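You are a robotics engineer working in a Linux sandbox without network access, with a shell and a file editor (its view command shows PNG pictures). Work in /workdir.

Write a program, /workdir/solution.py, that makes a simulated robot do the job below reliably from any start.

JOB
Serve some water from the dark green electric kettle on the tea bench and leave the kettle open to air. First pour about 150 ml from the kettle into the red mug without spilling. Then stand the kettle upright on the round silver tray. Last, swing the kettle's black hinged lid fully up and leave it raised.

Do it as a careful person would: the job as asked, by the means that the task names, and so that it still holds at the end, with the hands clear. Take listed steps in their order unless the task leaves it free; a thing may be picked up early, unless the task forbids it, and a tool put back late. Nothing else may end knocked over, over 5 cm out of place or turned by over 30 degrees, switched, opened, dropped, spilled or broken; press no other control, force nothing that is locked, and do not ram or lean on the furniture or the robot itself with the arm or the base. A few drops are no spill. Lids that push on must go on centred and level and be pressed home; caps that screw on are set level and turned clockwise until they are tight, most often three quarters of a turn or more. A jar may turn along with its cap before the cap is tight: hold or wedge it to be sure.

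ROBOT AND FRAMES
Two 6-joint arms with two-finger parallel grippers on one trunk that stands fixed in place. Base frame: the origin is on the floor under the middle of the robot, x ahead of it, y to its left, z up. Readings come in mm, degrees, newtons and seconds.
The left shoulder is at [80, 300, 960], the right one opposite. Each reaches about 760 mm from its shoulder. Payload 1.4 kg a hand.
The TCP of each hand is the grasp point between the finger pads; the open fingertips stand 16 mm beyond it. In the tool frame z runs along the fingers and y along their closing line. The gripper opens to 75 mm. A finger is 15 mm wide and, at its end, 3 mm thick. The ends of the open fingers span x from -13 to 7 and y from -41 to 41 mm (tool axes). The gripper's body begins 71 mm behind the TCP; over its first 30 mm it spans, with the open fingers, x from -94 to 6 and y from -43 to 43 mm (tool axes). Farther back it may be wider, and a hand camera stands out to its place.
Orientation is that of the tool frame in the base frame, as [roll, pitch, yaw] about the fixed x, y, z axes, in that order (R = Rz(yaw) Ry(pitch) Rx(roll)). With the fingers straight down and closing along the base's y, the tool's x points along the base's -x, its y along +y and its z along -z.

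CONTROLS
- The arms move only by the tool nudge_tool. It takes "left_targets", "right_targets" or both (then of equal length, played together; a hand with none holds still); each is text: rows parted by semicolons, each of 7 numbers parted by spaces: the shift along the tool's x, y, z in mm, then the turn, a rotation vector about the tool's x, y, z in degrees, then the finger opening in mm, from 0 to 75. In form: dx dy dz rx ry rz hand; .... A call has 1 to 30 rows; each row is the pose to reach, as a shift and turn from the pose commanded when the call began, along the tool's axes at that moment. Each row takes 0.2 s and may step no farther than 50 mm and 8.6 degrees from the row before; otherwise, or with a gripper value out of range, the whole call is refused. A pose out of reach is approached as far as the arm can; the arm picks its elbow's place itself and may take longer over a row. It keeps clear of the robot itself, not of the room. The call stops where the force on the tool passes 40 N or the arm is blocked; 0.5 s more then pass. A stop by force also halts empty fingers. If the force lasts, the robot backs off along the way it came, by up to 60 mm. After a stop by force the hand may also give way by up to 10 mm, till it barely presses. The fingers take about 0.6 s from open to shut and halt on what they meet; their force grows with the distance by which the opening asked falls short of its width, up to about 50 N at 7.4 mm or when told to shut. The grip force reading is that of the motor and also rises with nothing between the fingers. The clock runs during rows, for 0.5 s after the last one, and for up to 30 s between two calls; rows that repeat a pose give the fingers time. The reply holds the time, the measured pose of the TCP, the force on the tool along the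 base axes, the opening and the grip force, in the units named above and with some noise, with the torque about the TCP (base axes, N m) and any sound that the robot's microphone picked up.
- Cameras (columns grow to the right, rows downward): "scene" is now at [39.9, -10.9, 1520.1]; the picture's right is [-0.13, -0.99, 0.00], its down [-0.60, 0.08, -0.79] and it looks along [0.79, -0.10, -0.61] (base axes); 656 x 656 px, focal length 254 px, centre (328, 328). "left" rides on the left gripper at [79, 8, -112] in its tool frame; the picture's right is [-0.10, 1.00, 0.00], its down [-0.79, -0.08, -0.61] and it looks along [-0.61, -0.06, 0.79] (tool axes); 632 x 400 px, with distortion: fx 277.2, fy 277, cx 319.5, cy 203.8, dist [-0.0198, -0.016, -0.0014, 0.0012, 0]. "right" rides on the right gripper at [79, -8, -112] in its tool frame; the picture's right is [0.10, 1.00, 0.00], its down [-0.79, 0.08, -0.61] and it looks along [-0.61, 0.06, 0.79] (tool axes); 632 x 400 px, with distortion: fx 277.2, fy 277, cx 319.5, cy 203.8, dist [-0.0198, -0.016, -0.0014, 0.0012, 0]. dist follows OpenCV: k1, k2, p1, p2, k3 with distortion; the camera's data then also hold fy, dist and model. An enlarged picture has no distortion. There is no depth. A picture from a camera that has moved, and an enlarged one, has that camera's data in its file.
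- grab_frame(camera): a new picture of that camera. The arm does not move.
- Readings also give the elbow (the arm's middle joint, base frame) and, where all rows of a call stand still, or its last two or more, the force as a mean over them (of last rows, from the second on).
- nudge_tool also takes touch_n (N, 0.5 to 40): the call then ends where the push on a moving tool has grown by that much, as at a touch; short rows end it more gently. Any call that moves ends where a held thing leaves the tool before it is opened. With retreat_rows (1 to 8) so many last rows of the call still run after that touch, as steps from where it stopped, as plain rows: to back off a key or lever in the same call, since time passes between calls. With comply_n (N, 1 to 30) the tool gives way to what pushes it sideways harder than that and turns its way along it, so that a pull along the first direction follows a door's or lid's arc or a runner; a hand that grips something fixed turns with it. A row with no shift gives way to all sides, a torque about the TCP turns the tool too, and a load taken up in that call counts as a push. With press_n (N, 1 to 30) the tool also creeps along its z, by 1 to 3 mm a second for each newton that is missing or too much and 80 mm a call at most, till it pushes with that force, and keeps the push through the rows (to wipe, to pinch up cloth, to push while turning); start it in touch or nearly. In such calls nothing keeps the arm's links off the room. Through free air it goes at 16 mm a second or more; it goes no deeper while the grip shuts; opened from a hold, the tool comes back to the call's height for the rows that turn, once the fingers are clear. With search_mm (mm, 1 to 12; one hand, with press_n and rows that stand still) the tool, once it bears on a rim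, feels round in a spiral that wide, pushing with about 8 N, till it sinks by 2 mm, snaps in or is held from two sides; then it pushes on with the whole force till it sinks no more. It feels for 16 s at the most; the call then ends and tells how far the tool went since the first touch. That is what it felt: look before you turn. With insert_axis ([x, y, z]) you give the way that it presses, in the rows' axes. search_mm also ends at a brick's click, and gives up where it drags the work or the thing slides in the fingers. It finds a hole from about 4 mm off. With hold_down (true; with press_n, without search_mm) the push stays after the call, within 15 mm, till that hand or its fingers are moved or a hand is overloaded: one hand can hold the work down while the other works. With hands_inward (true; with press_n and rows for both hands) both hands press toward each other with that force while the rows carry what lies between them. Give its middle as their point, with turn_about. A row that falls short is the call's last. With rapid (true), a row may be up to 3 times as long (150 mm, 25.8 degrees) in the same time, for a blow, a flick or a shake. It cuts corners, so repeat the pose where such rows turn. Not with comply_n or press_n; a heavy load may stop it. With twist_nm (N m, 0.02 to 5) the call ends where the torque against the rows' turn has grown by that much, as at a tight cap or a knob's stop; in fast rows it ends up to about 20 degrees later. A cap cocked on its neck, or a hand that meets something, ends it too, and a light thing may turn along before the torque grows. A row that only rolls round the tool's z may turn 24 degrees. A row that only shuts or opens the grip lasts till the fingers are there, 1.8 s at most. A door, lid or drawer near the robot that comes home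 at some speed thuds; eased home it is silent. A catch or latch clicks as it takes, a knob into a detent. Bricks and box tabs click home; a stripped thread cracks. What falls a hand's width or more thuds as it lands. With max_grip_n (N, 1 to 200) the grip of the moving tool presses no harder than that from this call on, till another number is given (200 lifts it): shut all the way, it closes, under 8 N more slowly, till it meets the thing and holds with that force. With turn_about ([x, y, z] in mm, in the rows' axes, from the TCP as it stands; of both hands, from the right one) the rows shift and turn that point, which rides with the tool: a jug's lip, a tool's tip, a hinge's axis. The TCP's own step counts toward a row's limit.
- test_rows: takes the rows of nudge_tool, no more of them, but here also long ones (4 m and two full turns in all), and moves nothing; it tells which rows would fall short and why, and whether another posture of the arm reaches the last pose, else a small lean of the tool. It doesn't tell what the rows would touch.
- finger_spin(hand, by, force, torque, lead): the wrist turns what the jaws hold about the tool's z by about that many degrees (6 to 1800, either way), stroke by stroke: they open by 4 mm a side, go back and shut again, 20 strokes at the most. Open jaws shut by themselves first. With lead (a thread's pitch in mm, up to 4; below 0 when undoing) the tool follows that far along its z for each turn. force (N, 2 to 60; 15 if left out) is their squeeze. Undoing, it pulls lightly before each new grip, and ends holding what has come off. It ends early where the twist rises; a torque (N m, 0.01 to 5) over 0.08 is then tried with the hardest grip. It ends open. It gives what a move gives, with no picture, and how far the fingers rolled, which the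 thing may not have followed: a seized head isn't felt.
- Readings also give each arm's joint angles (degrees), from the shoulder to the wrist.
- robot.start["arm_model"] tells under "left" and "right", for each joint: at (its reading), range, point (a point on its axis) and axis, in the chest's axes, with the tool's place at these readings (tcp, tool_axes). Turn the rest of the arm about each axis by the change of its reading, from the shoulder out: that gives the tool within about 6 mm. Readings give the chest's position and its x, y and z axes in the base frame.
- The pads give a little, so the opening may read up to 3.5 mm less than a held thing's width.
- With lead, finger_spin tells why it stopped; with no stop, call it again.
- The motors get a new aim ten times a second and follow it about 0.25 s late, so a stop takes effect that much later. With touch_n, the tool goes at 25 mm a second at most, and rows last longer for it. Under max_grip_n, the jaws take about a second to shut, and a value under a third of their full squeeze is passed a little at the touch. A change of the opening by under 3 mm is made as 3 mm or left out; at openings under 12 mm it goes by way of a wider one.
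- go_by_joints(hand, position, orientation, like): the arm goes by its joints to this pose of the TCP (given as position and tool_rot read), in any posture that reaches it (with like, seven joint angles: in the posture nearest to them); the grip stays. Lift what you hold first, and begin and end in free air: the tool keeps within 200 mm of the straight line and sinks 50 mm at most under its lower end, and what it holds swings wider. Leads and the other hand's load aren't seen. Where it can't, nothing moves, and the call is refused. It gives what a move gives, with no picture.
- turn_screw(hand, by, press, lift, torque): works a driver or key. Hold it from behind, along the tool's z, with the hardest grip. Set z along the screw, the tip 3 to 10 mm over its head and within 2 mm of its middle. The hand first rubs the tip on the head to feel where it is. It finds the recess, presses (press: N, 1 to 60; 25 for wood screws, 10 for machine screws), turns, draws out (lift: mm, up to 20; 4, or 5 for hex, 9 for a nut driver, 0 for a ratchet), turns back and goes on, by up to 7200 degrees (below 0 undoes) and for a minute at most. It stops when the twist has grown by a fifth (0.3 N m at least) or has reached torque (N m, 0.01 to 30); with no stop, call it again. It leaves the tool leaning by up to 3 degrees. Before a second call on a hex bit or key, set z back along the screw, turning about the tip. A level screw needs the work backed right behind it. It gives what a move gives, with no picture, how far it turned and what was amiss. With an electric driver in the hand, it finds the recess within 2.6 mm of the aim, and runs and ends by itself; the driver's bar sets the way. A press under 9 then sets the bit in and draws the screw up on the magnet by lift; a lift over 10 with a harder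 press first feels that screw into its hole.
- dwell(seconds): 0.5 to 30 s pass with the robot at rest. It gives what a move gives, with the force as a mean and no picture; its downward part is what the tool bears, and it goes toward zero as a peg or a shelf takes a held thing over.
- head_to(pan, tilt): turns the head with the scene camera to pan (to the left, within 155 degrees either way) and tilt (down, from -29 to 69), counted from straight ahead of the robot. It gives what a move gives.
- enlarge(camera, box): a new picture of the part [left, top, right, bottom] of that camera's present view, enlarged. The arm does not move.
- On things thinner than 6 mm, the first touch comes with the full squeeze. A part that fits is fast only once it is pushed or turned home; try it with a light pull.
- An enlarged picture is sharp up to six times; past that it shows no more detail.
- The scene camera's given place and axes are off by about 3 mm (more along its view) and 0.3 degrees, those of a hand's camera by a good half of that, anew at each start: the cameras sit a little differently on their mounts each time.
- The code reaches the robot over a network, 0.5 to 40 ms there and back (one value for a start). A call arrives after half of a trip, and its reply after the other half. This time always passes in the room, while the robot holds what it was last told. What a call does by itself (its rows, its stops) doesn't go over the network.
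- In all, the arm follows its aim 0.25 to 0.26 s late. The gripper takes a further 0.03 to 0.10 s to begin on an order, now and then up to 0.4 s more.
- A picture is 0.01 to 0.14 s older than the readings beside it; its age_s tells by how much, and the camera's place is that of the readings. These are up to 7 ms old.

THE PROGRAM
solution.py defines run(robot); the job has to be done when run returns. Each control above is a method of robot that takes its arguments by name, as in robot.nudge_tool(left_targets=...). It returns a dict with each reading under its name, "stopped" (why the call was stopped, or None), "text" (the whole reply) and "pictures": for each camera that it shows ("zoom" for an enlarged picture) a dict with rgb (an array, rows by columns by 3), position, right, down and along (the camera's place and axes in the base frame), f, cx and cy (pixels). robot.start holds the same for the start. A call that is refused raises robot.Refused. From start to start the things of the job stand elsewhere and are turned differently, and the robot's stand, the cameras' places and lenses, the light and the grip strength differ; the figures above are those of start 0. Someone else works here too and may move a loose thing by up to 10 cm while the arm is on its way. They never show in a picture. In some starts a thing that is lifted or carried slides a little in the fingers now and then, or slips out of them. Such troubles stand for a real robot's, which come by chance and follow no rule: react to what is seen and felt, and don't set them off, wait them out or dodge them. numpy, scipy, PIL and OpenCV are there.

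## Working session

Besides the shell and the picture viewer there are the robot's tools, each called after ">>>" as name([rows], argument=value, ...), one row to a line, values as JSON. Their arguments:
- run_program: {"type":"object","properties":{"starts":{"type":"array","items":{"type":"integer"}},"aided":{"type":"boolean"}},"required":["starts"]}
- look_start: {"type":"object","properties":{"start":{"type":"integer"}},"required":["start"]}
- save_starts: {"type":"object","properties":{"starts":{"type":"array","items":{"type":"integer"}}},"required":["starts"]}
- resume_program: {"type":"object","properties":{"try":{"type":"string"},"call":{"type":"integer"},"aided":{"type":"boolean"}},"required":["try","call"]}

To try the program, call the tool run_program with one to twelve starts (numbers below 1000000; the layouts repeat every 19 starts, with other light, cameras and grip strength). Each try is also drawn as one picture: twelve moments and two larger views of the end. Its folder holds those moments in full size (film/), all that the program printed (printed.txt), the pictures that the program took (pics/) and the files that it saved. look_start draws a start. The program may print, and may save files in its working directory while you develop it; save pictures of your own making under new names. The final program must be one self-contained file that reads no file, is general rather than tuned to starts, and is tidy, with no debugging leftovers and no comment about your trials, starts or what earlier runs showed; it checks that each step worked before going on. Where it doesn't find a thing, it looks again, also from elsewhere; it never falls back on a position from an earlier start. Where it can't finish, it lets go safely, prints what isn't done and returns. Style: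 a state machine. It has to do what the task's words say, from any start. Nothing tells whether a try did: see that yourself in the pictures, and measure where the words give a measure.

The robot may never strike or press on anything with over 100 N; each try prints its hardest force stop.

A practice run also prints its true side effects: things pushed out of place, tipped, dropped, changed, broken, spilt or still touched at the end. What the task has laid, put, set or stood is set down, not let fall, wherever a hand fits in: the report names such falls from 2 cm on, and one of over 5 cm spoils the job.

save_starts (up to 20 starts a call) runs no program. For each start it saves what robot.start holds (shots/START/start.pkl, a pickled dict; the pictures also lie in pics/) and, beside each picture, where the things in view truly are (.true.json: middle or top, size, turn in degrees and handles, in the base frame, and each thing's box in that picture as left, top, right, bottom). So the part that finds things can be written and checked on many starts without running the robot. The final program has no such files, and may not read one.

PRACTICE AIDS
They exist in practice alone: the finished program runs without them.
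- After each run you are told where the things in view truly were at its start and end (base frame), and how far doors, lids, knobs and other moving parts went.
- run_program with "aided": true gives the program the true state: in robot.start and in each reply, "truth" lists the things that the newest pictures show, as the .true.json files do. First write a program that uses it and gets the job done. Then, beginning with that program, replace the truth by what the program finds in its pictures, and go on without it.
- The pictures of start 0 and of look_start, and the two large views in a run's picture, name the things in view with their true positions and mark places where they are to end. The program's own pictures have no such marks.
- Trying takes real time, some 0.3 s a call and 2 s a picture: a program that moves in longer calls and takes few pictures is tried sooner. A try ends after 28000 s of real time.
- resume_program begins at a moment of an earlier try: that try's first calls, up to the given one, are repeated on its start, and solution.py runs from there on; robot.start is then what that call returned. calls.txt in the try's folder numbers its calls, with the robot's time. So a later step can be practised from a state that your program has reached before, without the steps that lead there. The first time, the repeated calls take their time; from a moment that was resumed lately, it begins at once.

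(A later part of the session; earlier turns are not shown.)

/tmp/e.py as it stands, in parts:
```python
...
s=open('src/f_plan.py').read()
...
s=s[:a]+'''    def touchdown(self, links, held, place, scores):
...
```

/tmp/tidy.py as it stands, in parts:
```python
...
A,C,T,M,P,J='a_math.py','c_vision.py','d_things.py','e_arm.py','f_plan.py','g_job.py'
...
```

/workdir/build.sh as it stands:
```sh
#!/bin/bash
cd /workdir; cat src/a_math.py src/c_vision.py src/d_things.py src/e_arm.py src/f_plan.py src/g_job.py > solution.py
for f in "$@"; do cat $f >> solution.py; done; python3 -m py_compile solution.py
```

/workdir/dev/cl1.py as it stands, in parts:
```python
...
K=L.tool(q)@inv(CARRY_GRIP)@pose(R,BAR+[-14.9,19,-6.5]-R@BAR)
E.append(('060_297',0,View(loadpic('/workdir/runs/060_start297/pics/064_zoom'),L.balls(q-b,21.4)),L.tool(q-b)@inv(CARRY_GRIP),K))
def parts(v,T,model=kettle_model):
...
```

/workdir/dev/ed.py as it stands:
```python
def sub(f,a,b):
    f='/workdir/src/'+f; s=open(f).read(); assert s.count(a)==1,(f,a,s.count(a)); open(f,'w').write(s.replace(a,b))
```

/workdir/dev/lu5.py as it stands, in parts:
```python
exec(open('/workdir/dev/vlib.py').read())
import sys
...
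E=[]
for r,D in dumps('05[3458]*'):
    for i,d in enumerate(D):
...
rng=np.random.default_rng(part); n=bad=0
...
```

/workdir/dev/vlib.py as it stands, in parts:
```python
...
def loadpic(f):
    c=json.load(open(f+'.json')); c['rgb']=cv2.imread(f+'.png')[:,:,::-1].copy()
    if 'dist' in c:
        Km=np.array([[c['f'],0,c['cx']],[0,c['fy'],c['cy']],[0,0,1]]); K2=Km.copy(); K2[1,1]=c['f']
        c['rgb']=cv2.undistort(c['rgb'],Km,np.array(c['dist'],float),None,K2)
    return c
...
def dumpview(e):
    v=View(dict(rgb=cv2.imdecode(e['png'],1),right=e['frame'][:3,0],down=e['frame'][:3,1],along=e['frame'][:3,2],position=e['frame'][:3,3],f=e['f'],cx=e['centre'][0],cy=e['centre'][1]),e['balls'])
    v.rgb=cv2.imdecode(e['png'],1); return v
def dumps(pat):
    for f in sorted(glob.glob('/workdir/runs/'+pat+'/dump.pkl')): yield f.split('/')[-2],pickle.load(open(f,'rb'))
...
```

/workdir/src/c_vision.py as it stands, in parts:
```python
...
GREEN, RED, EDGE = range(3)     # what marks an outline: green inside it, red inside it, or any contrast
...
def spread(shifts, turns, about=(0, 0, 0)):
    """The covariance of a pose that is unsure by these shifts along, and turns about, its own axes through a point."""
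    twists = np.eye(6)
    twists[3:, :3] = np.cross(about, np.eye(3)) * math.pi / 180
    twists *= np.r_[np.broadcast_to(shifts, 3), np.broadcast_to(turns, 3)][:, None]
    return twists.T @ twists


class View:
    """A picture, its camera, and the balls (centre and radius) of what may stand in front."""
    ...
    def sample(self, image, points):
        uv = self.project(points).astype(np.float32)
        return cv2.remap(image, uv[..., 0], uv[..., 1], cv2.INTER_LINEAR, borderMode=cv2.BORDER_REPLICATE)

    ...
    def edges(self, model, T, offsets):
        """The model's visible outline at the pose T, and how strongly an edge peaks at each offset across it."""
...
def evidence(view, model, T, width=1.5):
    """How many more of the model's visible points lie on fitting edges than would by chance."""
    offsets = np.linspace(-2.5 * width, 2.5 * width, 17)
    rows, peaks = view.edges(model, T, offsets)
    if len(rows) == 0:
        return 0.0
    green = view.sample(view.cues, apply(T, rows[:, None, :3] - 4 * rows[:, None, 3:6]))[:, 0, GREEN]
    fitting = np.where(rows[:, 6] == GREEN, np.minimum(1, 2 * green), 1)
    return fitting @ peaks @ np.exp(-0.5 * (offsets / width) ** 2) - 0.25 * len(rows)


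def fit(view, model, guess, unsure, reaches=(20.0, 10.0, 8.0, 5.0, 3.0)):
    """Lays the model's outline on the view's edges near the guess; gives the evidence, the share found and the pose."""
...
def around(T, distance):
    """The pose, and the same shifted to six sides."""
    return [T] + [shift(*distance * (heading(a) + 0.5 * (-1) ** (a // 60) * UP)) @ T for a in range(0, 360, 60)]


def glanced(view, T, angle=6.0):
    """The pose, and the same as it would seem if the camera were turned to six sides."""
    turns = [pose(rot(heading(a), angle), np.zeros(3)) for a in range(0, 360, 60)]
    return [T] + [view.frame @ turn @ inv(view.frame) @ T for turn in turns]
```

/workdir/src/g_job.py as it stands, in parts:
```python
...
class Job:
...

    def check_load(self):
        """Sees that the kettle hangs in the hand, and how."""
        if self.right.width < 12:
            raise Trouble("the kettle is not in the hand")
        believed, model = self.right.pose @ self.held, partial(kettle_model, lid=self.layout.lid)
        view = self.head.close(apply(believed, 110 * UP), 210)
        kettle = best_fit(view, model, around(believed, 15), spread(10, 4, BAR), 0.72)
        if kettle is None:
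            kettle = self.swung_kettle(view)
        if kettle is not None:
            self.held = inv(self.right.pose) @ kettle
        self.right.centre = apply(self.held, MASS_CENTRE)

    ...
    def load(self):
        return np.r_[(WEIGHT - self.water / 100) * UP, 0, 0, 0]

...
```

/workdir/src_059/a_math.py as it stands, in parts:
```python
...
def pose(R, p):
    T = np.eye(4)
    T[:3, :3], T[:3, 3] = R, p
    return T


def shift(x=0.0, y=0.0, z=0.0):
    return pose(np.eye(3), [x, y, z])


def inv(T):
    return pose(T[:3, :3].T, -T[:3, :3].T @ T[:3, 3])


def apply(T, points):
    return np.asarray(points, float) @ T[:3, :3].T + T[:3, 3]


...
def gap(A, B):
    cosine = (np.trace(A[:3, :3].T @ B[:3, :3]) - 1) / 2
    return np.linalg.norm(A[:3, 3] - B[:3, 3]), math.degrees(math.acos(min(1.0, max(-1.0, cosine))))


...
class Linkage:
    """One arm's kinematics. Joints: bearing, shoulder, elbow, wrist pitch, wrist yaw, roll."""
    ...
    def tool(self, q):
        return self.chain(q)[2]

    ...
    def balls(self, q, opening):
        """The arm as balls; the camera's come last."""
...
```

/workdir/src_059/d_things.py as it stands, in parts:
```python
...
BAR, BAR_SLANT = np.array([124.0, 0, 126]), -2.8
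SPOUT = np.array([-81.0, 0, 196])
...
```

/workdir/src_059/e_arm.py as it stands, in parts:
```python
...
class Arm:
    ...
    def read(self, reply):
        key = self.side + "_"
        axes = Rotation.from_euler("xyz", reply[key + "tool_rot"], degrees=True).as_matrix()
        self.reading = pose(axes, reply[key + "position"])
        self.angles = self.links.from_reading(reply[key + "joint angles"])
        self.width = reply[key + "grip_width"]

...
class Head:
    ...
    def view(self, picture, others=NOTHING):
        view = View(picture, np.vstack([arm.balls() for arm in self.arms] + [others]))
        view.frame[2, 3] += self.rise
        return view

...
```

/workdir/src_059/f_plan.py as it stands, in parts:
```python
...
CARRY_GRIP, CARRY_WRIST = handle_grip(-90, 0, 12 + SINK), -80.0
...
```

```bash
cd /workdir; cat > dev/cl2.py <<'E'
exec(open('/workdir/dev/vlib.py').read())
import sys
cv2.setNumThreads(1)
def parts(v,T,model):
    off=np.linspace(-2.25,2.25,17); rows,peaks=v.edges(model,T,off)
    if len(rows)==0: return None
    hit=peaks@np.exp(-0.5*(off/0.9)**2)
    P,A=apply(T,rows[:,:3]),rows[:,3:6]@T[:3,:3].T
    c=v.sample(v.cues,P[:,None]-A[:,None]*np.array([4.,8,12])[:,None])[...,GREEN]
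    return dict(hit=hit,g=rows[:,6]==GREEN,c=c,dz=np.abs(rows[:,5]),T=T)
out=[]; rng=np.random.default_rng(0)
if sys.argv[1]=='0':
    E=[]
    for r,D in dumps('0[456]*'):
        if int(r[:3])<44: continue
        for i,d in enumerate(D):
            if d['who']=='check_load' and d['K'] is not None and len(d['guesses'])==7 and d['lid']==0:
                if gap(d['guesses'][0],d['K'])[1]<20: E.append((r,i,d,d['guesses'][0],d['K']))
    L=Linkage('right'); b=np.array([2.6,-3.7,1.7,-1.5,-4.3,2.7]); q=np.array([20.4,9.7,70.6,4,-76.2,-32.4])
    R=Rotation.from_rotvec([-11.2,-5.8,-3.2],degrees=True).as_matrix()
    K=L.tool(q)@inv(CARRY_GRIP)@pose(R,BAR+[-14.9,19,-6.5]-R@BAR)
    E.append(('060_297',0,View(loadpic('/workdir/runs/060_start297/pics/064_zoom'),L.balls(q-b,21.4)),L.tool(q-b)@inv(CARRY_GRIP),K))
    for r,i,v,G,K in E:
        if isinstance(v,dict): v=dumpview(v)
        F=[fit(v,kettle_model,g,spread(10,4,BAR)) for g in around(G,15)+around(shift(*rng.normal(0,8,3))@G,15)+[K@shift(z=z) for z in (-25,-17,0,17)]]
        out.append((r,i,K,[p for p in (parts(v,f[2],kettle_model) for f in F) if p]))
else:
    for r,D in dumps('05[3458]*'):
        for i,d in enumerate(D):
            if d['who']=='line_up' and d['T'] is not None:
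                SC=int(round(np.linalg.norm(d['guesses'][1][:3,3]-d['guesses'][0][:3,3])/1.118))
                v=dumpview(d); K=d['guesses'][0]; model=partial(kettle_model,lid=d['lid']); U=spread(SC,1+SC/8,BAR)
                F=[fit(v,model,g,U) for g in around(K,SC)+glanced(v,K,SC*.4)[1:]+around(d['T'],SC)]
                out.append((r,i,None,[p for p in (parts(v,f[2],model) for f in F) if p]))
pickle.dump(out,open('/tmp/cl2_%s.pkl'%sys.argv[1],'wb'))
E
(python3 dev/cl2.py 0 &  python3 dev/cl2.py 1; wait)
cat > dev/cl3.py <<'E'
exec(open('/workdir/dev/vlib.py').read())
V={'old':lambda p:1+0*p['hit'],
 'x2':lambda p:np.minimum(1,2*p['c'][:,0]),
 'half':lambda p:.5+.5*np.minimum(1,2*p['c'][:,0]),
 'max48x2':lambda p:np.minimum(1,2*p['c'][:,:2].max(1)),
 'max48x4':lambda p:np.minimum(1,4*p['c'][:,:2].max(1)),
 'x5':lambda p:np.minimum(1,5*p['c'][:,0]),
 '8x2':lambda p:np.minimum(1,2*p['c'][:,1]),
 'rings':lambda p:np.where(p['dz']>.5,np.minimum(1,2*p['c'][:,0]),1),
 'rings_dz':lambda p:np.minimum(1,2*p['c'][:,0]+1-p['dz']),
 'max4812':lambda p:np.minimum(1,2*p['c'].max(1))}
ev=lambda p,w:(p['hit']*np.where(p['g'],w(p),1)).sum()-.25*len(p['hit'])
A=pickle.load(open('/tmp/cl2_0.pkl','rb')); B=pickle.load(open('/tmp/cl2_1.pkl','rb'))
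for k,w in V.items():
    M=[]
    for r,i,K,P in A:
        e=np.array([ev(p,w) for p in P]); d=np.array([np.linalg.norm(apply(p['T'],SPOUT)-apply(K,SPOUT)) for p in P])
        if (d<12).any() and (d>18).any(): M.append((round(float(1-e[d>18].max()/e[d<12].max()),2),r[-3:]))
    M.sort(); D=[]
    for r,i,K,P in B:
        a=max(P,key=lambda p:ev(p,w)); b=max(P,key=lambda p:ev(p,V['old']))
        D.append(gap(a['T']@shift(*BAR),b['T']@shift(*BAR))[0])
    print('%9s'%k,len(M),M[:5],'line_up moves',np.sort(D)[::-1][:7])
E
python3 dev/cl3.py
```

```text
      old 56 [(-0.09, '297'), (0.05, '278'), (0.08, '140'), (0.1, '212'), (0.1, '231')] line_up moves [0. 0. 0. 0. 0. 0. 0.]
       x2 56 [(-0.03, '297'), (-0.02, '278'), (0.11, '140'), (0.21, '137'), (0.27, '142')] line_up moves [9.8 5.2 5.  4.2 4.2 3.4 2.4]
     half 56 [(-0.03, '297'), (0.02, '278'), (0.09, '140'), (0.17, '137'), (0.23, '142')] line_up moves [5.2 5.  3.4 2.4 1.8 1.6 0.8]
  max48x2 56 [(-0.03, '297'), (0.02, '278'), (0.1, '140'), (0.14, '137'), (0.24, '142')] line_up moves [9.8 7.6 6.1 5.2 5.  2.4 2.2]
  max48x4 56 [(-0.03, '297'), (0.04, '278'), (0.1, '140'), (0.15, '137'), (0.24, '142')] line_up moves [9.8 7.6 5.2 5.2 2.4 2.2 1.6]
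       x5 56 [(-0.03, '297'), (-0.01, '278'), (0.1, '140'), (0.21, '137'), (0.26, '142')] line_up moves [8.  6.1 5.2 5.  4.3 4.2 4.2]
      8x2 56 [(-0.04, '297'), (0.01, '278'), (0.12, '140'), (0.13, '137'), (0.24, '142')] line_up moves [9.8 7.6 6.1 5.2 5.  2.2 1.6]
    rings 56 [(-0.03, '297'), (0.0, '278'), (0.08, '140'), (0.19, '137'), (0.21, '142')] line_up moves [9.8 8.  6.1 4.2 2.4 1.6 0.8]
 rings_dz 56 [(-0.03, '297'), (0.0, '278'), (0.08, '140'), (0.17, '137'), (0.22, '142')] line_up moves [9.8 8.  5.2 2.4 1.6 0.8 0.7]
  max4812 56 [(-0.03, '297'), (0.04, '278'), (0.11, '140'), (0.14, '137'), (0.22, '212')] line_up moves [5.2 3.4 2.4 2.2 1.6 0.8 0.7]
```

```bash
cd /workdir; cat > dev/cl4.py <<'E'
exec(open('/workdir/dev/cl3.py').read().split('for k,w in V')[0])
for r,i,K,P in A:
    e=np.array([ev(p,V['x2']) for p in P]); d=np.array([np.linalg.norm(apply(p['T'],SPOUT)-apply(K,SPOUT)) for p in P])
    if r[-3:]=='297' or ((d<12).any() and (d>18).any() and 1-e[d>18].max()/e[d<12].max()<.15):
        print(r,i)
        for p in sorted(P,key=lambda p:-ev(p,V['old']))[:12]: print('   ',[round(float(ev(p,V[k]))) for k in ('old','x2','half','rings','max4812')],apply(p['T'],SPOUT)-apply(K,SPOUT),'%.1f'%gap(p['T'],K)[1])
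for k,w in V.items():
    z=[ (apply(max(P,key=lambda p:ev(p,w))['T'],SPOUT)-apply(K,SPOUT)) for r,i,K,P in A]; z=np.array(z)
    M=[]
    for r,i,K,P in A:
        e=np.array([ev(p,w) for p in P]); d=np.array([abs((apply(p['T'],SPOUT)-apply(K,SPOUT))[2]) for p in P])
        if (d<8).any() and (d>14).any(): M.append((round(float(1-e[d>14].max()/e[d<8].max()),2),r[-3:]))
    print('%9s'%k,'z',np.sort(abs(z[:,2]))[::-1][:5],'xy',np.sort(np.hypot(z[:,0],z[:,1]))[::-1][:5],sorted(M)[:5])
E
python3 dev/cl4.py
```

```text
048_start140 14
    [103, 84, 93, 96, 85] [4.  0.8 0.8] 1.3
    [103, 84, 93, 96, 85] [3.9 0.8 0.8] 1.2
    [102, 84, 93, 97, 84] [3.8 0.7 1. ] 1.2
    [102, 84, 93, 97, 84] [3.9 0.7 0.8] 1.2
    [102, 83, 93, 96, 84] [4.3 0.7 0.7] 1.3
    [102, 83, 93, 96, 84] [3.9 0.8 0.9] 1.3
    [102, 83, 93, 96, 84] [4.2 0.9 0.7] 1.4
    [102, 83, 92, 96, 83] [4.2 0.8 0.7] 1.4
    [101, 82, 92, 96, 83] [3.9 0.9 0.9] 1.4
    [101, 83, 92, 96, 84] [4.1 0.7 0.8] 1.3
    [101, 83, 92, 96, 83] [4.2 0.8 0.7] 1.4
    [101, 83, 92, 96, 83] [4.1 0.7 0.8] 1.4
058_start278 10
    [46, 27, 36, 40, 32] [ 6.5  4.6 -5.3] 2.5
    [45, 26, 35, 40, 31] [ 7.1  4.8 -5.3] 2.0
    [44, 25, 34, 38, 30] [ 6.3  5.3 -5. ] 2.1
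    [44, 27, 36, 40, 31] [ 17.3   1.7 -10.1] 2.1
    [43, 24, 34, 38, 29] [ 6.6  5.3 -3. ] 1.1
    [43, 26, 35, 39, 31] [ 9.6  3.3 -4.4] 1.6
    [42, 27, 35, 40, 31] [ 24.1   0.5 -17.5] 1.6
    [42, 24, 33, 38, 29] [ 7.7  4.1 -3.4] 1.3
    [41, 23, 32, 37, 28] [ 6.7  4.4 -2.8] 1.3
    [39, 20, 30, 34, 25] [ 6.8  6.3 -4.1] 0.6
    [39, 21, 30, 34, 25] [ 6.6  6.2 -1.9] 2.1
    [34, -8, 13, 13, 6] [  1.1 -20.4 -12.2] 7.3
061_start297 13
    [102, 95, 98, 98, 98] [ 4.7 -2.3 -4.3] 0.7
    [102, 94, 98, 98, 97] [ 4.6 -2.3 -4.1] 0.8
    [102, 94, 98, 98, 97] [ 4.5 -2.3 -4. ] 0.8
    [102, 94, 98, 98, 97] [ 4.2 -2.1 -3.9] 0.8
    [102, 94, 98, 98, 97] [ 4.7 -2.4 -4.1] 0.8
    [101, 93, 97, 97, 96] [ 4.1 -2.  -3.6] 0.8
    [101, 93, 97, 97, 96] [ 4.3 -2.1 -3.7] 0.8
    [101, 93, 97, 97, 96] [ 4.2 -1.9 -3.5] 0.9
    [101, 93, 97, 97, 96] [ 4.2 -2.  -3.8] 0.7
    [101, 93, 97, 97, 96] [ 4.7 -2.4 -4.4] 0.9
    [100, 93, 97, 97, 96] [ 4.9 -2.6 -4.3] 0.9
    [100, 93, 96, 96, 95] [ 8.8 -2.6 -6.9] 1.7
060_297 0
    [84, 36, 60, 52, 37] [ 22.6  -9.7 -29.4] 3.3
    [83, 35, 59, 51, 36] [ 20.9  -9.2 -28.8] 3.1
    [78, 65, 72, 77, 65] [ 20.9  -7.  -11.9] 1.6
    [78, 64, 71, 77, 65] [ 21.6  -7.9 -12.5] 1.3
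    [78, 64, 71, 77, 65] [15.6 -5.  -7.6] 1.6
    [77, 63, 70, 76, 64] [ 19.7  -7.1 -11. ] 1.3
    [77, 64, 70, 76, 64] [14.6 -4.5 -6.7] 1.6
    [77, 63, 70, 75, 63] [ 8.6 -2.5 -2.1] 1.3
    [77, 63, 70, 75, 64] [12.9 -3.9 -5.5] 1.5
    [76, 63, 70, 74, 63] [11.4 -3.6 -4.3] 1.5
    [76, 63, 70, 74, 63] [ 9.1 -2.6 -2.6] 1.3
    [75, 60, 67, 73, 60] [ 8.3 -2.8 -2. ] 1.1
      old z [29.4  6.5  6.3  6.   5.6] xy [24.6 10.4 10.1  9.6  9.6] [(-0.08, '297'), (0.07, '250'), (0.09, '278'), (0.16, '212'), (0.18, '117')]
       x2 z [11.9 10.1  6.5  6.3  6. ] xy [22.  17.4 10.4 10.1  9.6] [(-0.01, '278'), (0.38, '140'), (0.42, '230'), (0.43, '297'), (0.45, '128')]
     half z [11.9  6.5  6.3  6.   5.6] xy [22.  10.4 10.1  9.6  9.6] [(0.05, '278'), (0.16, '297'), (0.27, '250'), (0.31, '212'), (0.32, '117')]
  max48x2 z [11.9  6.5  6.3  6.   5.6] xy [22.  10.4 10.1  9.6  9.6] [(0.02, '278'), (0.37, '128'), (0.38, '140'), (0.39, '212'), (0.41, '117')]
  max48x4 z [12.5  6.5  6.3  6.   5.6] xy [23.  10.4 10.1  9.6  9.6] [(0.04, '278'), (0.36, '212'), (0.37, '128'), (0.37, '297'), (0.39, '117')]
       x5 z [12.5 10.1  6.5  6.3  6. ] xy [23.  17.4 10.4 10.1  9.6] [(-0.0, '278'), (0.38, '297'), (0.39, '140'), (0.42, '230'), (0.45, '128')]
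      8x2 z [12.5  6.5  6.3  6.   5.6] xy [23.  10.4 10.1  9.8  9.6] [(0.01, '278'), (0.36, '140'), (0.39, '128'), (0.4, '212'), (0.41, '117')]
    rings z [11.9  6.5  6.3  6.   5.6] xy [22.  10.4 10.1  9.6  9.6] [(0.0, '278'), (0.32, '297'), (0.35, '212'), (0.37, '250'), (0.38, '117')]
 rings_dz z [11.9  6.5  6.3  6.   5.6] xy [22.  10.4 10.1  9.6  9.6] [(0.01, '278'), (0.3, '297'), (0.35, '212'), (0.36, '140'), (0.37, '117')]
  max4812 z [11.9  6.5  6.3  6.   5.6] xy [22.  10.4 10.1  9.6  9.6] [(0.04, '278'), (0.32, '212'), (0.33, '117'), (0.36, '140'), (0.37, '128')]
```

```bash
cd /workdir; cat > /tmp/edit.py <<'E'
exec(open('/workdir/dev/ed.py').read())
sub('c_vision.py','''    green = view.sample(view.cues, apply(T, rows[:, None, :3] - 4 * rows[:, None, 3:6]))[:, 0, GREEN]
    fitting = np.where(rows[:, 6] == GREEN, np.minimum(1, 2 * green), 1)
''','''    within = view.sample(view.cues, apply(T, rows[:, None, :3] - rows[:, None, 3:6] * [[4], [8], [12]]))
    fitting = np.where(rows[:, 6] == GREEN, np.minimum(1, 2 * within[..., GREEN].max(1)), 1)
''')
E
python3 /tmp/edit.py; ./build.sh src/y_dev.py; grep -n "truth" src/y_dev.py | head; cat sm; cat lg
```

```text
9:    t = [x for x in D.get("truth") or [] if x["name"] == name and "centre" in x]
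14:    for x in D.get("truth") or []:
47:        D["truth"] = robot.start.get("truth")
53:            if r.get("truth"):
54:                names = {x["name"] for x in r["truth"]}
55:                D["truth"] = r["truth"] + [x for x in D["truth"] if x["name"] not in names and not x["name"].startswith("kettle")]
139:    D["ckpt"].append(pickle.dumps(dict(state=name, call=D["calls"], truth=D.get("truth"), job=own(job, "left", "right", "head", "layout", "engaged"), engaged={a.side: d for a, d in job.engaged.items()},
152:    D["calls"] = c["call"]; D["truth"] = D["truth"] or c["truth"]
#!/usr/bin/env python3
import sys,re,glob
for pat in sys.argv[1:]:
  for r in sorted(glob.glob('/workdir/runs/'+pat+'*')):
    try: L=open(r+'/log.txt').read().splitlines()
    except OSError: continue
    st=[l.split()[3][:4] for l in L if ' == ' in l and 'survey' not in l and 'prepare' not in l]
    fits=[(int(m[2])/max(1,int(m[3])),l.split()[0],m[1]) for l in L for m in [re.search(r'fit (\w+) \w+ (\d+)/(\d+)',l)] if m]
    w=[l for l in L if 'WATER' in l]
    sp=[list(map(float,re.search(r'spout \[([^]]*)\]',l)[1].split())) for l in w if 'spout' in l and float(re.search(r'tilt ([\d.]+)',l)[1])>60]
    ext=' '.join('%d..%d'%(min(c),max(c)) for c in zip(*sp))
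    print(r.split('/')[-1],'L%d'%(int(r.split('start')[-1])%19),' '.join(st),'| pours',len(w),w and re.search(r'tilt [\d.]+',w[-1])[0],ext,'| tugs',sum('TUG' in l for l in L),'| minfit %.2f@%s %s'%min(fits),'|',re.sub(r' +',' ',L[-1]))
#!/bin/bash
# lg RUN [pattern] : short log
grep -v "  mv \|fit mug_in\|fit pour\|kettle_near body\|correct" /workdir/runs/$1/log.txt | grep -E "${2:-.}" | sed -E 's/ +/ /g; s/\[ /[/g; s/dq \[[^]]*\]//; s/load \[[^]]*\]//' | cut -c1-${3:-170}
```

>>> run_program(starts=[297,278,221], aided=true)

```text
start 297: the program ran to its end; ended at 349 s after 236 calls; force stops 0; side effects: none; picture: runs/067_start297/film.png
truly, at the start (base frame, mm): kettle middle [568.0, 186.0, 1018.0], turned 176.0 degrees; mug middle [605.0, -427.0, 969.0], turned -124.0 degrees; serving tray top [610.0, -148.0, 922.0], turned 178.0 degrees; kettle lid middle [596.0, 184.0, 1119.0], turned to -0.0 degrees (shut 0.0, open 82.0); kettle switch middle [550.0, 284.0, 942.0], turned to -0.0 degrees (shut 0.0, open 14.0); serving tray middle [610.0, -148.0, 930.0], turned 178.0 degrees; tokens drawer middle [628.0, -430.0, 764.0], slid to 0.0 (shut 0.0, open 336.0); spoons drawer middle [628.0, 21.0, 764.0], slid to 0.0 (shut 0.0, open 336.0)
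truly, at the end (base frame, mm): kettle middle [579.0, -154.0, 1022.0], turned -131.0 degrees; mug middle [605.0, -427.0, 969.0], turned -124.0 degrees; kettle lid middle [566.0, -171.0, 1180.0], turned to 81.8 degrees (shut 0.0, open 82.0)
truly, parts that move: kettle lid turns from 0 (shut) to 82 (open) degrees: -0 at the start, -0 to 81.8 on the way, 81.8 at the end; kettle switch turns from 0 (shut) to 14 (open) degrees: -0 at the start, -0 to -0 on the way, 0 at the end; tokens drawer slides from 0 (shut) to 336 (open) mm: 0 at the start, 0 to 0 on the way, 0 at the end; spoons drawer slides from 0 (shut) to 336 (open) mm: 0 at the start, 0 to 0 on the way, 0 at the end; gas knob turns from 0 (shut) to 160 (open) degrees: 0 at the start, 0 to 0 on the way, 0 at the end; coffee plate dial turns from 0 (shut) to 160 (open) degrees: 0 at the start, 0 to 0 on the way, 0 at the end; sugar plunger slides from 0 (shut) to 12 (open) mm: -0 at the start, -0 to -0 on the way, -0 at the end; coffee plunger slides from 0 (shut) to 12 (open) mm: -0 at the start, -0 to -0 on the way, -0 at the end
Done: about 149 ml poured.

start 278: the program ran to its end; ended at 347 s after 229 calls; force stops 0; side effects: none; picture: runs/067_start278/film.png
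truly, at the start (base frame, mm): kettle middle [568.0, 186.0, 1018.0], turned 176.0 degrees; mug middle [605.0, -427.0, 969.0], turned -124.0 degrees; serving tray top [610.0, -148.0, 922.0], turned 178.0 degrees; kettle lid middle [596.0, 184.0, 1119.0], turned to -0.0 degrees (shut 0.0, open 82.0); kettle switch middle [550.0, 284.0, 942.0], turned to -0.0 degrees (shut 0.0, open 14.0); serving tray middle [610.0, -148.0, 930.0], turned 178.0 degrees; tokens drawer middle [628.0, -430.0, 764.0], slid to 0.0 (shut 0.0, open 336.0); spoons drawer middle [628.0, 21.0, 764.0], slid to 0.0 (shut 0.0, open 336.0)
truly, at the end (base frame, mm): kettle middle [573.0, -158.0, 1022.0], turned -127.0 degrees; mug middle [605.0, -427.0, 969.0], turned -124.0 degrees; kettle lid middle [561.0, -176.0, 1180.0], turned to 81.9 degrees (shut 0.0, open 82.0)
truly, parts that move: kettle lid turns from 0 (shut) to 82 (open) degrees: -0 at the start, -0 to 82 on the way, 81.9 at the end; kettle switch turns from 0 (shut) to 14 (open) degrees: -0 at the start, -0 to -0 on the way, 0 at the end; tokens drawer slides from 0 (shut) to 336 (open) mm: 0 at the start, 0 to 0 on the way, 0 at the end; spoons drawer slides from 0 (shut) to 336 (open) mm: 0 at the start, 0 to 0 on the way, 0 at the end; gas knob turns from 0 (shut) to 160 (open) degrees: 0 at the start, 0 to 0 on the way, 0 at the end; coffee plate dial turns from 0 (shut) to 160 (open) degrees: 0 at the start, 0 to 0 on the way, 0 at the end; sugar plunger slides from 0 (shut) to 12 (open) mm: -0 at the start, -0 to -0 on the way, -0 at the end; coffee plunger slides from 0 (shut) to 12 (open) mm: -0 at the start, -0 to -0 on the way, -0 at the end
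Done: about 148 ml poured.

start 221: the program ran to its end; ended at 347 s after 234 calls; force stops 0; side effects: none; picture: runs/067_start221/film.png
truly, at the start (base frame, mm): kettle middle [568.0, 186.0, 1018.0], turned 176.0 degrees; mug middle [605.0, -427.0, 969.0], turned -124.0 degrees; serving tray top [610.0, -148.0, 922.0], turned 178.0 degrees; kettle lid middle [596.0, 184.0, 1119.0], turned to -0.0 degrees (shut 0.0, open 82.0); kettle switch middle [550.0, 284.0, 942.0], turned to -0.0 degrees (shut 0.0, open 14.0); serving tray middle [610.0, -148.0, 930.0], turned 178.0 degrees; tokens drawer middle [628.0, -430.0, 764.0], slid to 0.0 (shut 0.0, open 336.0); spoons drawer middle [628.0, 21.0, 764.0], slid to 0.0 (shut 0.0, open 336.0)
truly, at the end (base frame, mm): kettle middle [583.0, -161.0, 1022.0], turned -129.0 degrees; mug middle [605.0, -427.0, 969.0], turned -124.0 degrees; kettle lid middle [570.0, -178.0, 1180.0], turned to 81.7 degrees (shut 0.0, open 82.0)
truly, parts that move: kettle lid turns from 0 (shut) to 82 (open) degrees: -0 at the start, -0 to 82 on the way, 81.7 at the end; kettle switch turns from 0 (shut) to 14 (open) degrees: -0 at the start, -0 to -0 on the way, 0 at the end; tokens drawer slides from 0 (shut) to 336 (open) mm: 0 at the start, 0 to 0 on the way, 0 at the end; spoons drawer slides from 0 (shut) to 336 (open) mm: 0 at the start, 0 to 0 on the way, 0 at the end; gas knob turns from 0 (shut) to 160 (open) degrees: 0 at the start, 0 to 0 on the way, 0 at the end; coffee plate dial turns from 0 (shut) to 160 (open) degrees: 0 at the start, 0 to 0 on the way, 0 at the end; sugar plunger slides from 0 (shut) to 12 (open) mm: -0 at the start, -0 to -0 on the way, -0 at the end; coffee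 plunger slides from 0 (shut) to 12 (open) mm: -0 at the start, -0 to -0 on the way, -0 at the end
Done: about 145 ml poured.
```

```bash
cd /workdir; ./sm 067; for s in 297 278 221; do echo == $s; ./lg 067_start$s "WATER|check_load" 200; done
```

```text
067_start221 L12 turn take carr aim pour plac unla swin | pours 25 tilt 95.0 -23..-17 5..13 126..148 | tugs 1 | minfit 0.38@51 find_mug |  234 344.1 end trueK [ 601.5 -138.6 923.8] yaw -129 lean 0.2 lid 81.7
067_start278 L12 turn take carr aim pour plac unla swin | pours 23 tilt 93.5 -24..-18 8..16 128..155 | tugs 1 | minfit 0.39@53 find_mug |  229 343.9 end trueK [ 590.5 -134.5 924. ] yaw -127 lean 0.1 lid 81.9
067_start297 L12 turn take carr aim pour plac unla swin | pours 24 tilt 93.9 -21..-15 8..14 128..154 | tugs 1 | minfit 0.44@55 find_mug |  236 345.8 end trueK [ 598. -131.7 924. ] yaw -130 lean 0.1 lid 81.8
== 297
 53 83.3 fit check_load kettle 91/100 ev102 [530.9 -261.3 1104.4] moved 17/7.9 vs true [10.1 -5.3 -12.4] [-0.1 0.8 0.7]
 67 99.5 WATER tilt 52.0 [0. 78.] lean 49.5 spout [-32.3 10.7 183. ] err [0.2 -0.5 2.1]
 70 103.2 WATER tilt 60.0 [0. 78.] lean 56.7 spout [-28. 6.7 166. ] err [-6.5 -2.9 4. ]
 74 108.8 WATER tilt 62.0 [0. 78.] lean 58.6 spout [-21.1 11.8 154.2] err [-6. -2. 2.6]
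 78 114.5 WATER tilt 64.0 [0. 78.] lean 60.2 spout [-18.6 11.8 151.3] err [-5.4 -1.7 4. ]
 82 120.0 WATER tilt 66.0 [0. 78.] lean 62.5 spout [-19.3 11.5 141.3] err [-5.5 -2.5 5. ]
 86 125.5 WATER tilt 68.0 [0. 97.5] lean 64.4 spout [-19.3 12.1 134.8] err [-6.1 -1.1 4.7]
 90 130.8 WATER tilt 69.9 [0. 78.] lean 65.6 spout [-17.5 11.1 131.7] err [-5.7 -0.4 4.7]
 94 136.2 WATER tilt 71.9 [0. 78.] lean 68.3 spout [-20.9 10.1 129.6] err [-6.4 -0.9 5.5]
 98 141.7 WATER tilt 73.9 [0. 74.1] lean 70.1 spout [-20.7 10. 131.6] err [-7.4 -2. 5.9]
 102 147.1 WATER tilt 75.9 [0. 74.1] lean 72.4 spout [-19.6 12.8 130.8] err [-5.8 -2.6 4.7]
 106 152.5 WATER tilt 77.9 [0. 78.] lean 74.0 spout [-19.6 12.3 133.8] err [-7.1 -1.8 6.9]
 110 158.1 WATER tilt 79.9 [0. 97.5] lean 76.1 spout [-18.6 11.5 131.3] err [-7. -2.6 6.4]
 114 163.5 WATER tilt 81.8 [0. 78.] lean 78.0 spout [-18.9 10.3 130.6] err [-7.5 -1.4 7.7]
 118 168.9 WATER tilt 83.8 [0. 93.6] lean 80.0 spout [-19. 8.7 128.3] err [-6.5 -2.5 5.9]
 122 174.3 WATER tilt 85.8 [0. 97.5] lean 82.4 spout [-20.1 11.1 131.8] err [-7.2 -1.2 8.4]
 126 179.6 WATER tilt 87.6 [0. 97.5] lean 83.8 spout [-17.3 8.8 130.2] err [-6.7 -0.9 7.7]
 130 184.9 WATER tilt 89.5 [0. 97.5] lean 85.8 spout [-17.5 9.8 133.3] err [-7.5 -2.6 8.5]
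 134 190.2 WATER tilt 91.4 [88.6 88.6] lean 87.3 spout [-15.9 11.4 135.3] err [-8.1 -2.4 10.1]
 135 190.2 WATER tilt 91.4 [89.2 89.2] lean 87.3 spout [-15.8 11.5 135.4] err [-8.1 -2.4 10.1]
 136 190.2 WATER tilt 91.4 [91.4 91.4] lean 87.3 spout [-15.8 11.5 135.4] err [-8.1 -2.4 10.1]
 140 195.8 WATER tilt 93.4 [135.3 135.3] lean 90.4 spout [-17.8 14.1 131.9] err [-7.7 -2.3 9.5]
 144 200.5 WATER tilt 93.9 [150.2 150.2] lean 90.5 spout [-15.5 12.1 131.8] err [-6.7 -2.4 7.3]
 145 200.5 WATER tilt 93.9 [149.4 149.4] lean 90.5 spout [-15.5 12.1 131.8] err [-6.7 -2.4 7.3]
 146 200.5 WATER tilt 93.9 [149.4 149.4] lean 90.5 spout [-15.5 12.1 131.8] err [-6.7 -2.4 7.3]
 154 220.2 fit check_load kettle 91/100 ev141 [573. -237.7 1091.3] moved 7/11.2 vs true [4.3 -2.4 -7.8] [0.3 1.6 0.3]
== 278
 51 82.5 fit check_load kettle 91/100 ev103 [533.9 -241.5 1101.7] moved 24/7.8 vs true [16.6 -0.6 -13.3] [-0. 1.1 1.5]
 67 100.9 WATER tilt 52.0 [0. 70.2] lean 48.9 spout [-34.3 13.3 179.5] err [0.4 -0.5 -0.4]
 70 104.7 WATER tilt 60.0 [0. 70.2] lean 56.0 spout [-31. 9.8 165.4] err [-7.6 -2.9 1.8]
 74 110.7 WATER tilt 62.0 [0. 93.6] lean 58.0 spout [-24.9 9.3 155.8] err [-8.4 -3.4 3.4]
 78 116.6 WATER tilt 64.0 [0. 70.2] lean 60.1 spout [-21. 8.2 144.6] err [-6.8 -3.2 4.2]
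 82 122.2 WATER tilt 66.0 [0. 70.2] lean 62.0 spout [-23.7 9.1 138.1] err [-8.3 -4.1 2.5]
 86 127.8 WATER tilt 68.0 [0. 70.2] lean 64.2 spout [-21.7 10. 132.7] err [-7.9 -4.2 3.2]
 90 133.4 WATER tilt 70.0 [0. 70.2] lean 65.6 spout [-19.6 8.8 131.3] err [-8. -4.4 3.3]
 94 138.9 WATER tilt 72.0 [0. 70.2] lean 67.5 spout [-21. 10.7 130.8] err [-8.5 -3.8 3.4]
 98 144.4 WATER tilt 74.0 [0. 70.2] lean 69.7 spout [-22.4 10.9 130.7] err [-8.7 -4.9 3.9]
 102 149.8 WATER tilt 76.0 [0. 70.2] lean 71.9 spout [-21.4 11.3 131.5] err [-8.1 -4. 6.1]
 106 155.3 WATER tilt 78.0 [0. 70.2] lean 74.0 spout [-23.6 12.3 128.9] err [-8.6 -4.7 4.5]
 110 160.9 WATER tilt 80.0 [0. 70.2] lean 76.0 spout [-21.1 13.5 131.3] err [-7.4 -3.5 4.5]
 114 166.5 WATER tilt 82.0 [0. 70.2] lean 78.3 spout [-24.1 15.5 131.6] err [-7.9 -3.3 4.5]
 118 172.0 WATER tilt 84.0 [0. 70.2] lean 80.0 spout [-20.2 14.9 133.7] err [-6.8 -3.9 4.8]
 122 177.6 WATER tilt 86.0 [0. 70.2] lean 82.4 spout [-23.7 16. 134.9] err [-6.7 -4.7 5.2]
 126 183.1 WATER tilt 88.0 [0. 93.6] lean 84.7 spout [-23.4 16.9 136.2] err [-7.1 -5.1 7.1]
 130 188.7 WATER tilt 90.0 [0. 93.6] lean 86.6 spout [-18.6 14.3 134.2] err [-7.1 -3.9 7.9]
 134 194.1 WATER tilt 92.0 [106.7 106.7] lean 88.3 spout [-18.7 11.3 135.7] err [-8.5 -3.8 9.8]
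 135 194.1 WATER tilt 92.0 [105.4 105.4] lean 88.3 spout [-18.7 11.3 135.7] err [-8.5 -3.8 9.8]
 136 194.1 WATER tilt 92.0 [114.3 114.3] lean 88.3 spout [-18.7 11.3 135.7] err [-8.5 -3.8 9.8]
 140 199.8 WATER tilt 93.5 [145.6 145.6] lean 90.6 spout [-19.7 12.1 129.9] err [-6.7 -3.9 6.2]
 141 199.8 WATER tilt 93.5 [148. 148.] lean 90.6 spout [-19.7 12.1 129.9] err [-6.7 -3.9 6.2]
 142 199.8 WATER tilt 93.5 [147.6 147.6] lean 90.6 spout [-19.7 12.1 129.9] err [-6.7 -3.9 6.2]
 150 219.5 fit check_load kettle 92/100 ev155 [568.2 -248.9 1091.4] moved 5/1.3 vs true [10.8 2.6 -9. ] [-0.1 1.2 0.9]
== 221
 49 79.3 fit check_load kettle 89/100 ev99 [524.7 -255.5 1109.3] moved 16/6.9 vs true [6. -2.8 -3.9] [-0.4 0.3 0.7]
 64 96.7 WATER tilt 52.0 [0. 70.2] lean 50.1 spout [-33.7 3.7 175.5] err [0.3 -0.1 2. ]
 67 100.4 WATER tilt 60.0 [0. 70.2] lean 56.6 spout [-31.6 4.5 162.4] err [-8.1 -2.2 3.6]
 70 103.0 WATER tilt 60.0 [0. 93.6] lean 56.5 spout [-26.3 8.8 159.2] err [-8.6 -2.6 4.9]
 74 108.7 WATER tilt 62.0 [0. 70.2] lean 58.5 spout [-20.7 5.1 148.4] err [-8.1 -1.6 4.1]
 78 114.4 WATER tilt 64.0 [0. 70.2] lean 60.4 spout [-20.2 5.7 144.6] err [-7.2 -1.5 5.5]
 82 120.0 WATER tilt 66.0 [0. 70.2] lean 62.8 spout [-21.4 5.8 135.5] err [-6.9 -2.5 4.4]
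 86 125.4 WATER tilt 68.0 [0. 70.2] lean 64.5 spout [-21. 7.5 130.5] err [-7.9 -2.6 3.9]
 90 130.8 WATER tilt 70.0 [0. 93.6] lean 66.4 spout [-19.7 8.6 128.9] err [-7.4 -2. 5. ]
 94 136.2 WATER tilt 72.0 [0. 93.6] lean 68.3 spout [-19.6 7.5 126.9] err [-7.4 -1.3 5.7]
 98 141.7 WATER tilt 74.0 [0. 70.2] lean 70.6 spout [-20.8 5.8 127.8] err [-7.6 -1.3 7.2]
 102 147.4 WATER tilt 76.0 [0. 70.2] lean 72.8 spout [-23.5 8.3 128.5] err [-7.9 -2.3 6. ]
 106 152.8 WATER tilt 78.0 [0. 74.1] lean 74.6 spout [-22.5 10. 130.9] err [-7.8 -2.7 6.2]
 110 158.3 WATER tilt 80.0 [0. 93.6] lean 76.7 spout [-21.9 13.8 132.2] err [-8.2 -2.5 7.2]
 114 163.8 WATER tilt 82.0 [0. 93.6] lean 78.7 spout [-21.6 12.4 130.9] err [-8.5 -2.3 5.8]
 118 169.1 WATER tilt 84.0 [0. 93.6] lean 80.6 spout [-21.5 11. 131.3] err [-8.6 -2.8 6.7]
 122 174.5 WATER tilt 86.0 [0. 93.6] lean 81.9 spout [-18.4 9.2 133.1] err [-8.2 -3.4 7.5]
 126 179.8 WATER tilt 88.0 [0. 93.6] lean 84.4 spout [-19. 10.1 130.5] err [-7.7 -3. 7.6]
 130 185.2 WATER tilt 90.0 [0. 97.5] lean 86.3 spout [-18.6 10.1 133.5] err [-8.8 -3.3 9. ]
 134 190.6 WATER tilt 91.9 [88.4 88.4] lean 88.3 spout [-18.7 10.9 134. ] err [-9.6 -3.5 10.8]
 135 190.6 WATER tilt 91.9 [90.3 90.3] lean 88.3 spout [-18.7 10.9 134. ] err [-9.6 -3.5 10.8]
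 136 190.6 WATER tilt 91.9 [85.2 85.2] lean 88.3 spout [-18.7 10.9 134. ] err [-9.6 -3.5 10.8]
 140 196.2 WATER tilt 93.9 [119.6 119.6] lean 90.6 spout [-17.9 10.7 129.1] err [-8.9 -3.1 9.2]
 144 201.0 WATER tilt 95.0 [145.7 145.7] lean 91.6 spout [-17.4 11.5 129.7] err [-8.4 -4.2 7.3]
 145 201.0 WATER tilt 95.0 [145.4 145.4] lean 91.6 spout [-17.4 11.5 129.7] err [-8.4 -4.2 7.3]
 146 201.0 WATER tilt 95.0 [141.6 141.6] lean 91.6 spout [-17.4 11.5 129.7] err [-8.4 -4.2 7.3]
 153 219.8 fit check_load kettle 92/100 ev158 [570.4 -255.7 1091.2] moved 7/1.2 vs true [5.5 -2.4 -3.9] [0.4 0.7 0.5]
```

```bash
cd /workdir; ./sm 046 048 049 05 | cut -c1-130; grep -n "WATER" -B12 -A6 src/y_dev.py
```

```text
046_start117 L3 turn take carr aim pour plac unla swin | pours 21 tilt 94.2 -17..-12 -1..4 124..149 | tugs 1 | minfit 0.66@61 pour
046_start128 L14 take carr aim pour plac unla swin | pours 21 tilt 93.4 -14..-9 -2..4 126..151 | tugs 1 | minfit 0.19@36 pour |  1
046_start131 L17 turn turn take carr aim pour plac unla swin | pours 20 tilt 92.8 -18..-11 -9..2 124..146 | tugs 1 | minfit 0.51@7
046_start132 L18 turn turn take carr aim pour plac unla swin | pours 21 tilt 93.1 -15..-9 -9..3 124..156 | tugs 2 | minfit 0.70@14
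048_start134 L1 take reco take carr | pours 0 []  | tugs 0 | minfit 0.45@13 line_up |  41 61.3 end trueK [486.9 16.7 999.2] yaw -1
048_start137 L4 turn reco turn turn turn take carr | pours 0 []  | tugs 0 | minfit 0.47@12 line_up |  106 162.4 end trueK [ 475.4 
048_start140 L7 turn reco turn take carr | pours 0 []  | tugs 0 | minfit 0.55@11 line_up |  58 93.1 end trueK [ 541.9 -66.6 1095. 
048_start142 L9 turn reco turn turn turn turn turn turn turn turn turn turn turn turn turn turn turn | pours 0 []  | tugs 0 | minf
049_start134 L1 take reco take carr aim carr aim pour plac plac unla swin | pours 22 tilt 93.1 -16..-10 -2..3 123..147 | tugs 2 | 
049_start137 L4 turn reco turn turn turn take carr aim carr aim pour plac plac unla swin | pours 21 tilt 94.0 -20..-13 0..2 124..1
049_start140 L7 turn reco turn take carr aim carr aim pour plac plac unla swin | pours 21 tilt 94.1 -17..-11 -1..2 123..148 | tugs
049_start142 L9 turn reco turn turn turn turn take carr aim carr aim pour plac plac unla swin | pours 22 tilt 93.1 -17..-12 -1..2 
052_start212 L3 turn take reco put_ reco take reco put_ reco put_ reco put_ reco put_ reco put_ reco put_ give | pours 0 []  | tug
053_start212 L3 turn take reco put_ take carr aim pour reco put_ reco take carr aim pour plac unla swin | pours 36 tilt 91.8 -19..
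054_start212 L3 turn take carr aim pour plac unla swin | pours 20 tilt 92.5 -18..-11 -2..3 121..149 | tugs 2 | minfit 0.50@53 find
054_start221 L12 turn take carr aim pour plac unla swin reco unla reco unla swin | pours 21 tilt 95.0 -23..-17 4..11 126..144 | tu
054_start230 L2 take carr aim pour plac unla swin | pours 22 tilt 93.2 -19..-13 -3..1 124..146 | tugs 1 | minfit 0.64@29 find_mug 
054_start231 L3 turn turn reco take carr aim pour plac unla swin | pours 21 tilt 93.8 -18..-11 -2..2 122..144 | tugs 2 | minfit 0.
054_start235 L7 turn take carr aim pour plac unla swin | pours 20 tilt 92.2 -14..-10 -3..1 126..155 | tugs 1 | minfit 0.49@53 find
054_start250 L3 turn turn take carr aim pour plac unla swin | pours 20 tilt 92.5 -16..-12 -5..-1 124..148 | tugs 1 | minfit 0.51@7
055_start221 L12 swin reco unla swin | pours 0 []  | tugs 1 | minfit 0.71@176 line_up |  237 381.1 end trueK [ 602.9 -140.3 923.7]
058_start261 L14 take carr aim pour | pours 25 tilt 95.4 -16..-11 -2..3 125..150 | tugs 0 | minfit 0.45@26 find_mug |  127 187.7 e
058_start271 L5 turn take carr aim pour | pours 22 tilt 94.1 -16..-9 0..6 125..150 | tugs 0 | minfit 0.42@51 find_mug |  142 215.2
058_start276 L10 turn take carr aim pour | pours 24 tilt 93.4 -17..-14 -2..2 121..148 | tugs 0 | minfit 0.45@50 find_mug |  147 21
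058_start278 L12 turn take carr aim pour | pours 22 tilt 90.3 -21..-10 -3..2 114..145 | tugs 0 | minfit 0.34@63 pour |  141 212.5 
91-        extra = "vs true %s %s" % (apply(B, BAR) - apply(true_kettle(), BAR), rotvec(E[:3, :3]))
92-    if name == "mug" and true_mug() is not None:
93-        extra = "vs true %s" % (B[:3, 3] - true_mug())
94-    say("  fit", inspect.stack()[1].function, name, "%d/%d ev%.0f" % (found, total, ev), "FAIL" if T is None else "", B[:3, 3], "moved %.0f/%.1f" % gap(guesses[0], B), extra)
95-    if name != "body": overlay(view, model, B)
96-    D.setdefault("dump", []).append(dict(call=view.call, who=inspect.stack()[1].function, name=name, lid=getattr(model, "keywords", {}).get("lid", 0), guesses=guesses, a=a, T=B, found=found, total=total,
97-        K=true_kettle(), mug=true_mug(), tray=thing("serving tray") and thing("serving tray")["centre"], frame=view.frame.copy(), f=view.f, centre=view.centre, balls=view.balls, png=view.png))
98-    return T
99-_water_in = water_in
100-def water_in(view, mug):
101-    r = _water_in(view, mug); j = D["job"]
102-    K, m = true_kettle(), true_mug()
103:    say("  WATER tilt %.1f" % j.tipping, np.array(r), "" if K is None or m is None else "lean %.1f spout %s" % (lean(K), rot(UP, -bearing(-K[:, 0] + K[:, 2])) @ (apply(K, SPOUT) - m)),
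104-        "err", j.right.pose[:3, 3] - j.right.target[:3, 3])
105-    return r
106-
107-_kettle_near = kettle_near
108-def kettle_near(view, place, lids):
109-    T = _kettle_near(view, place, lids); K = true_kettle()
```

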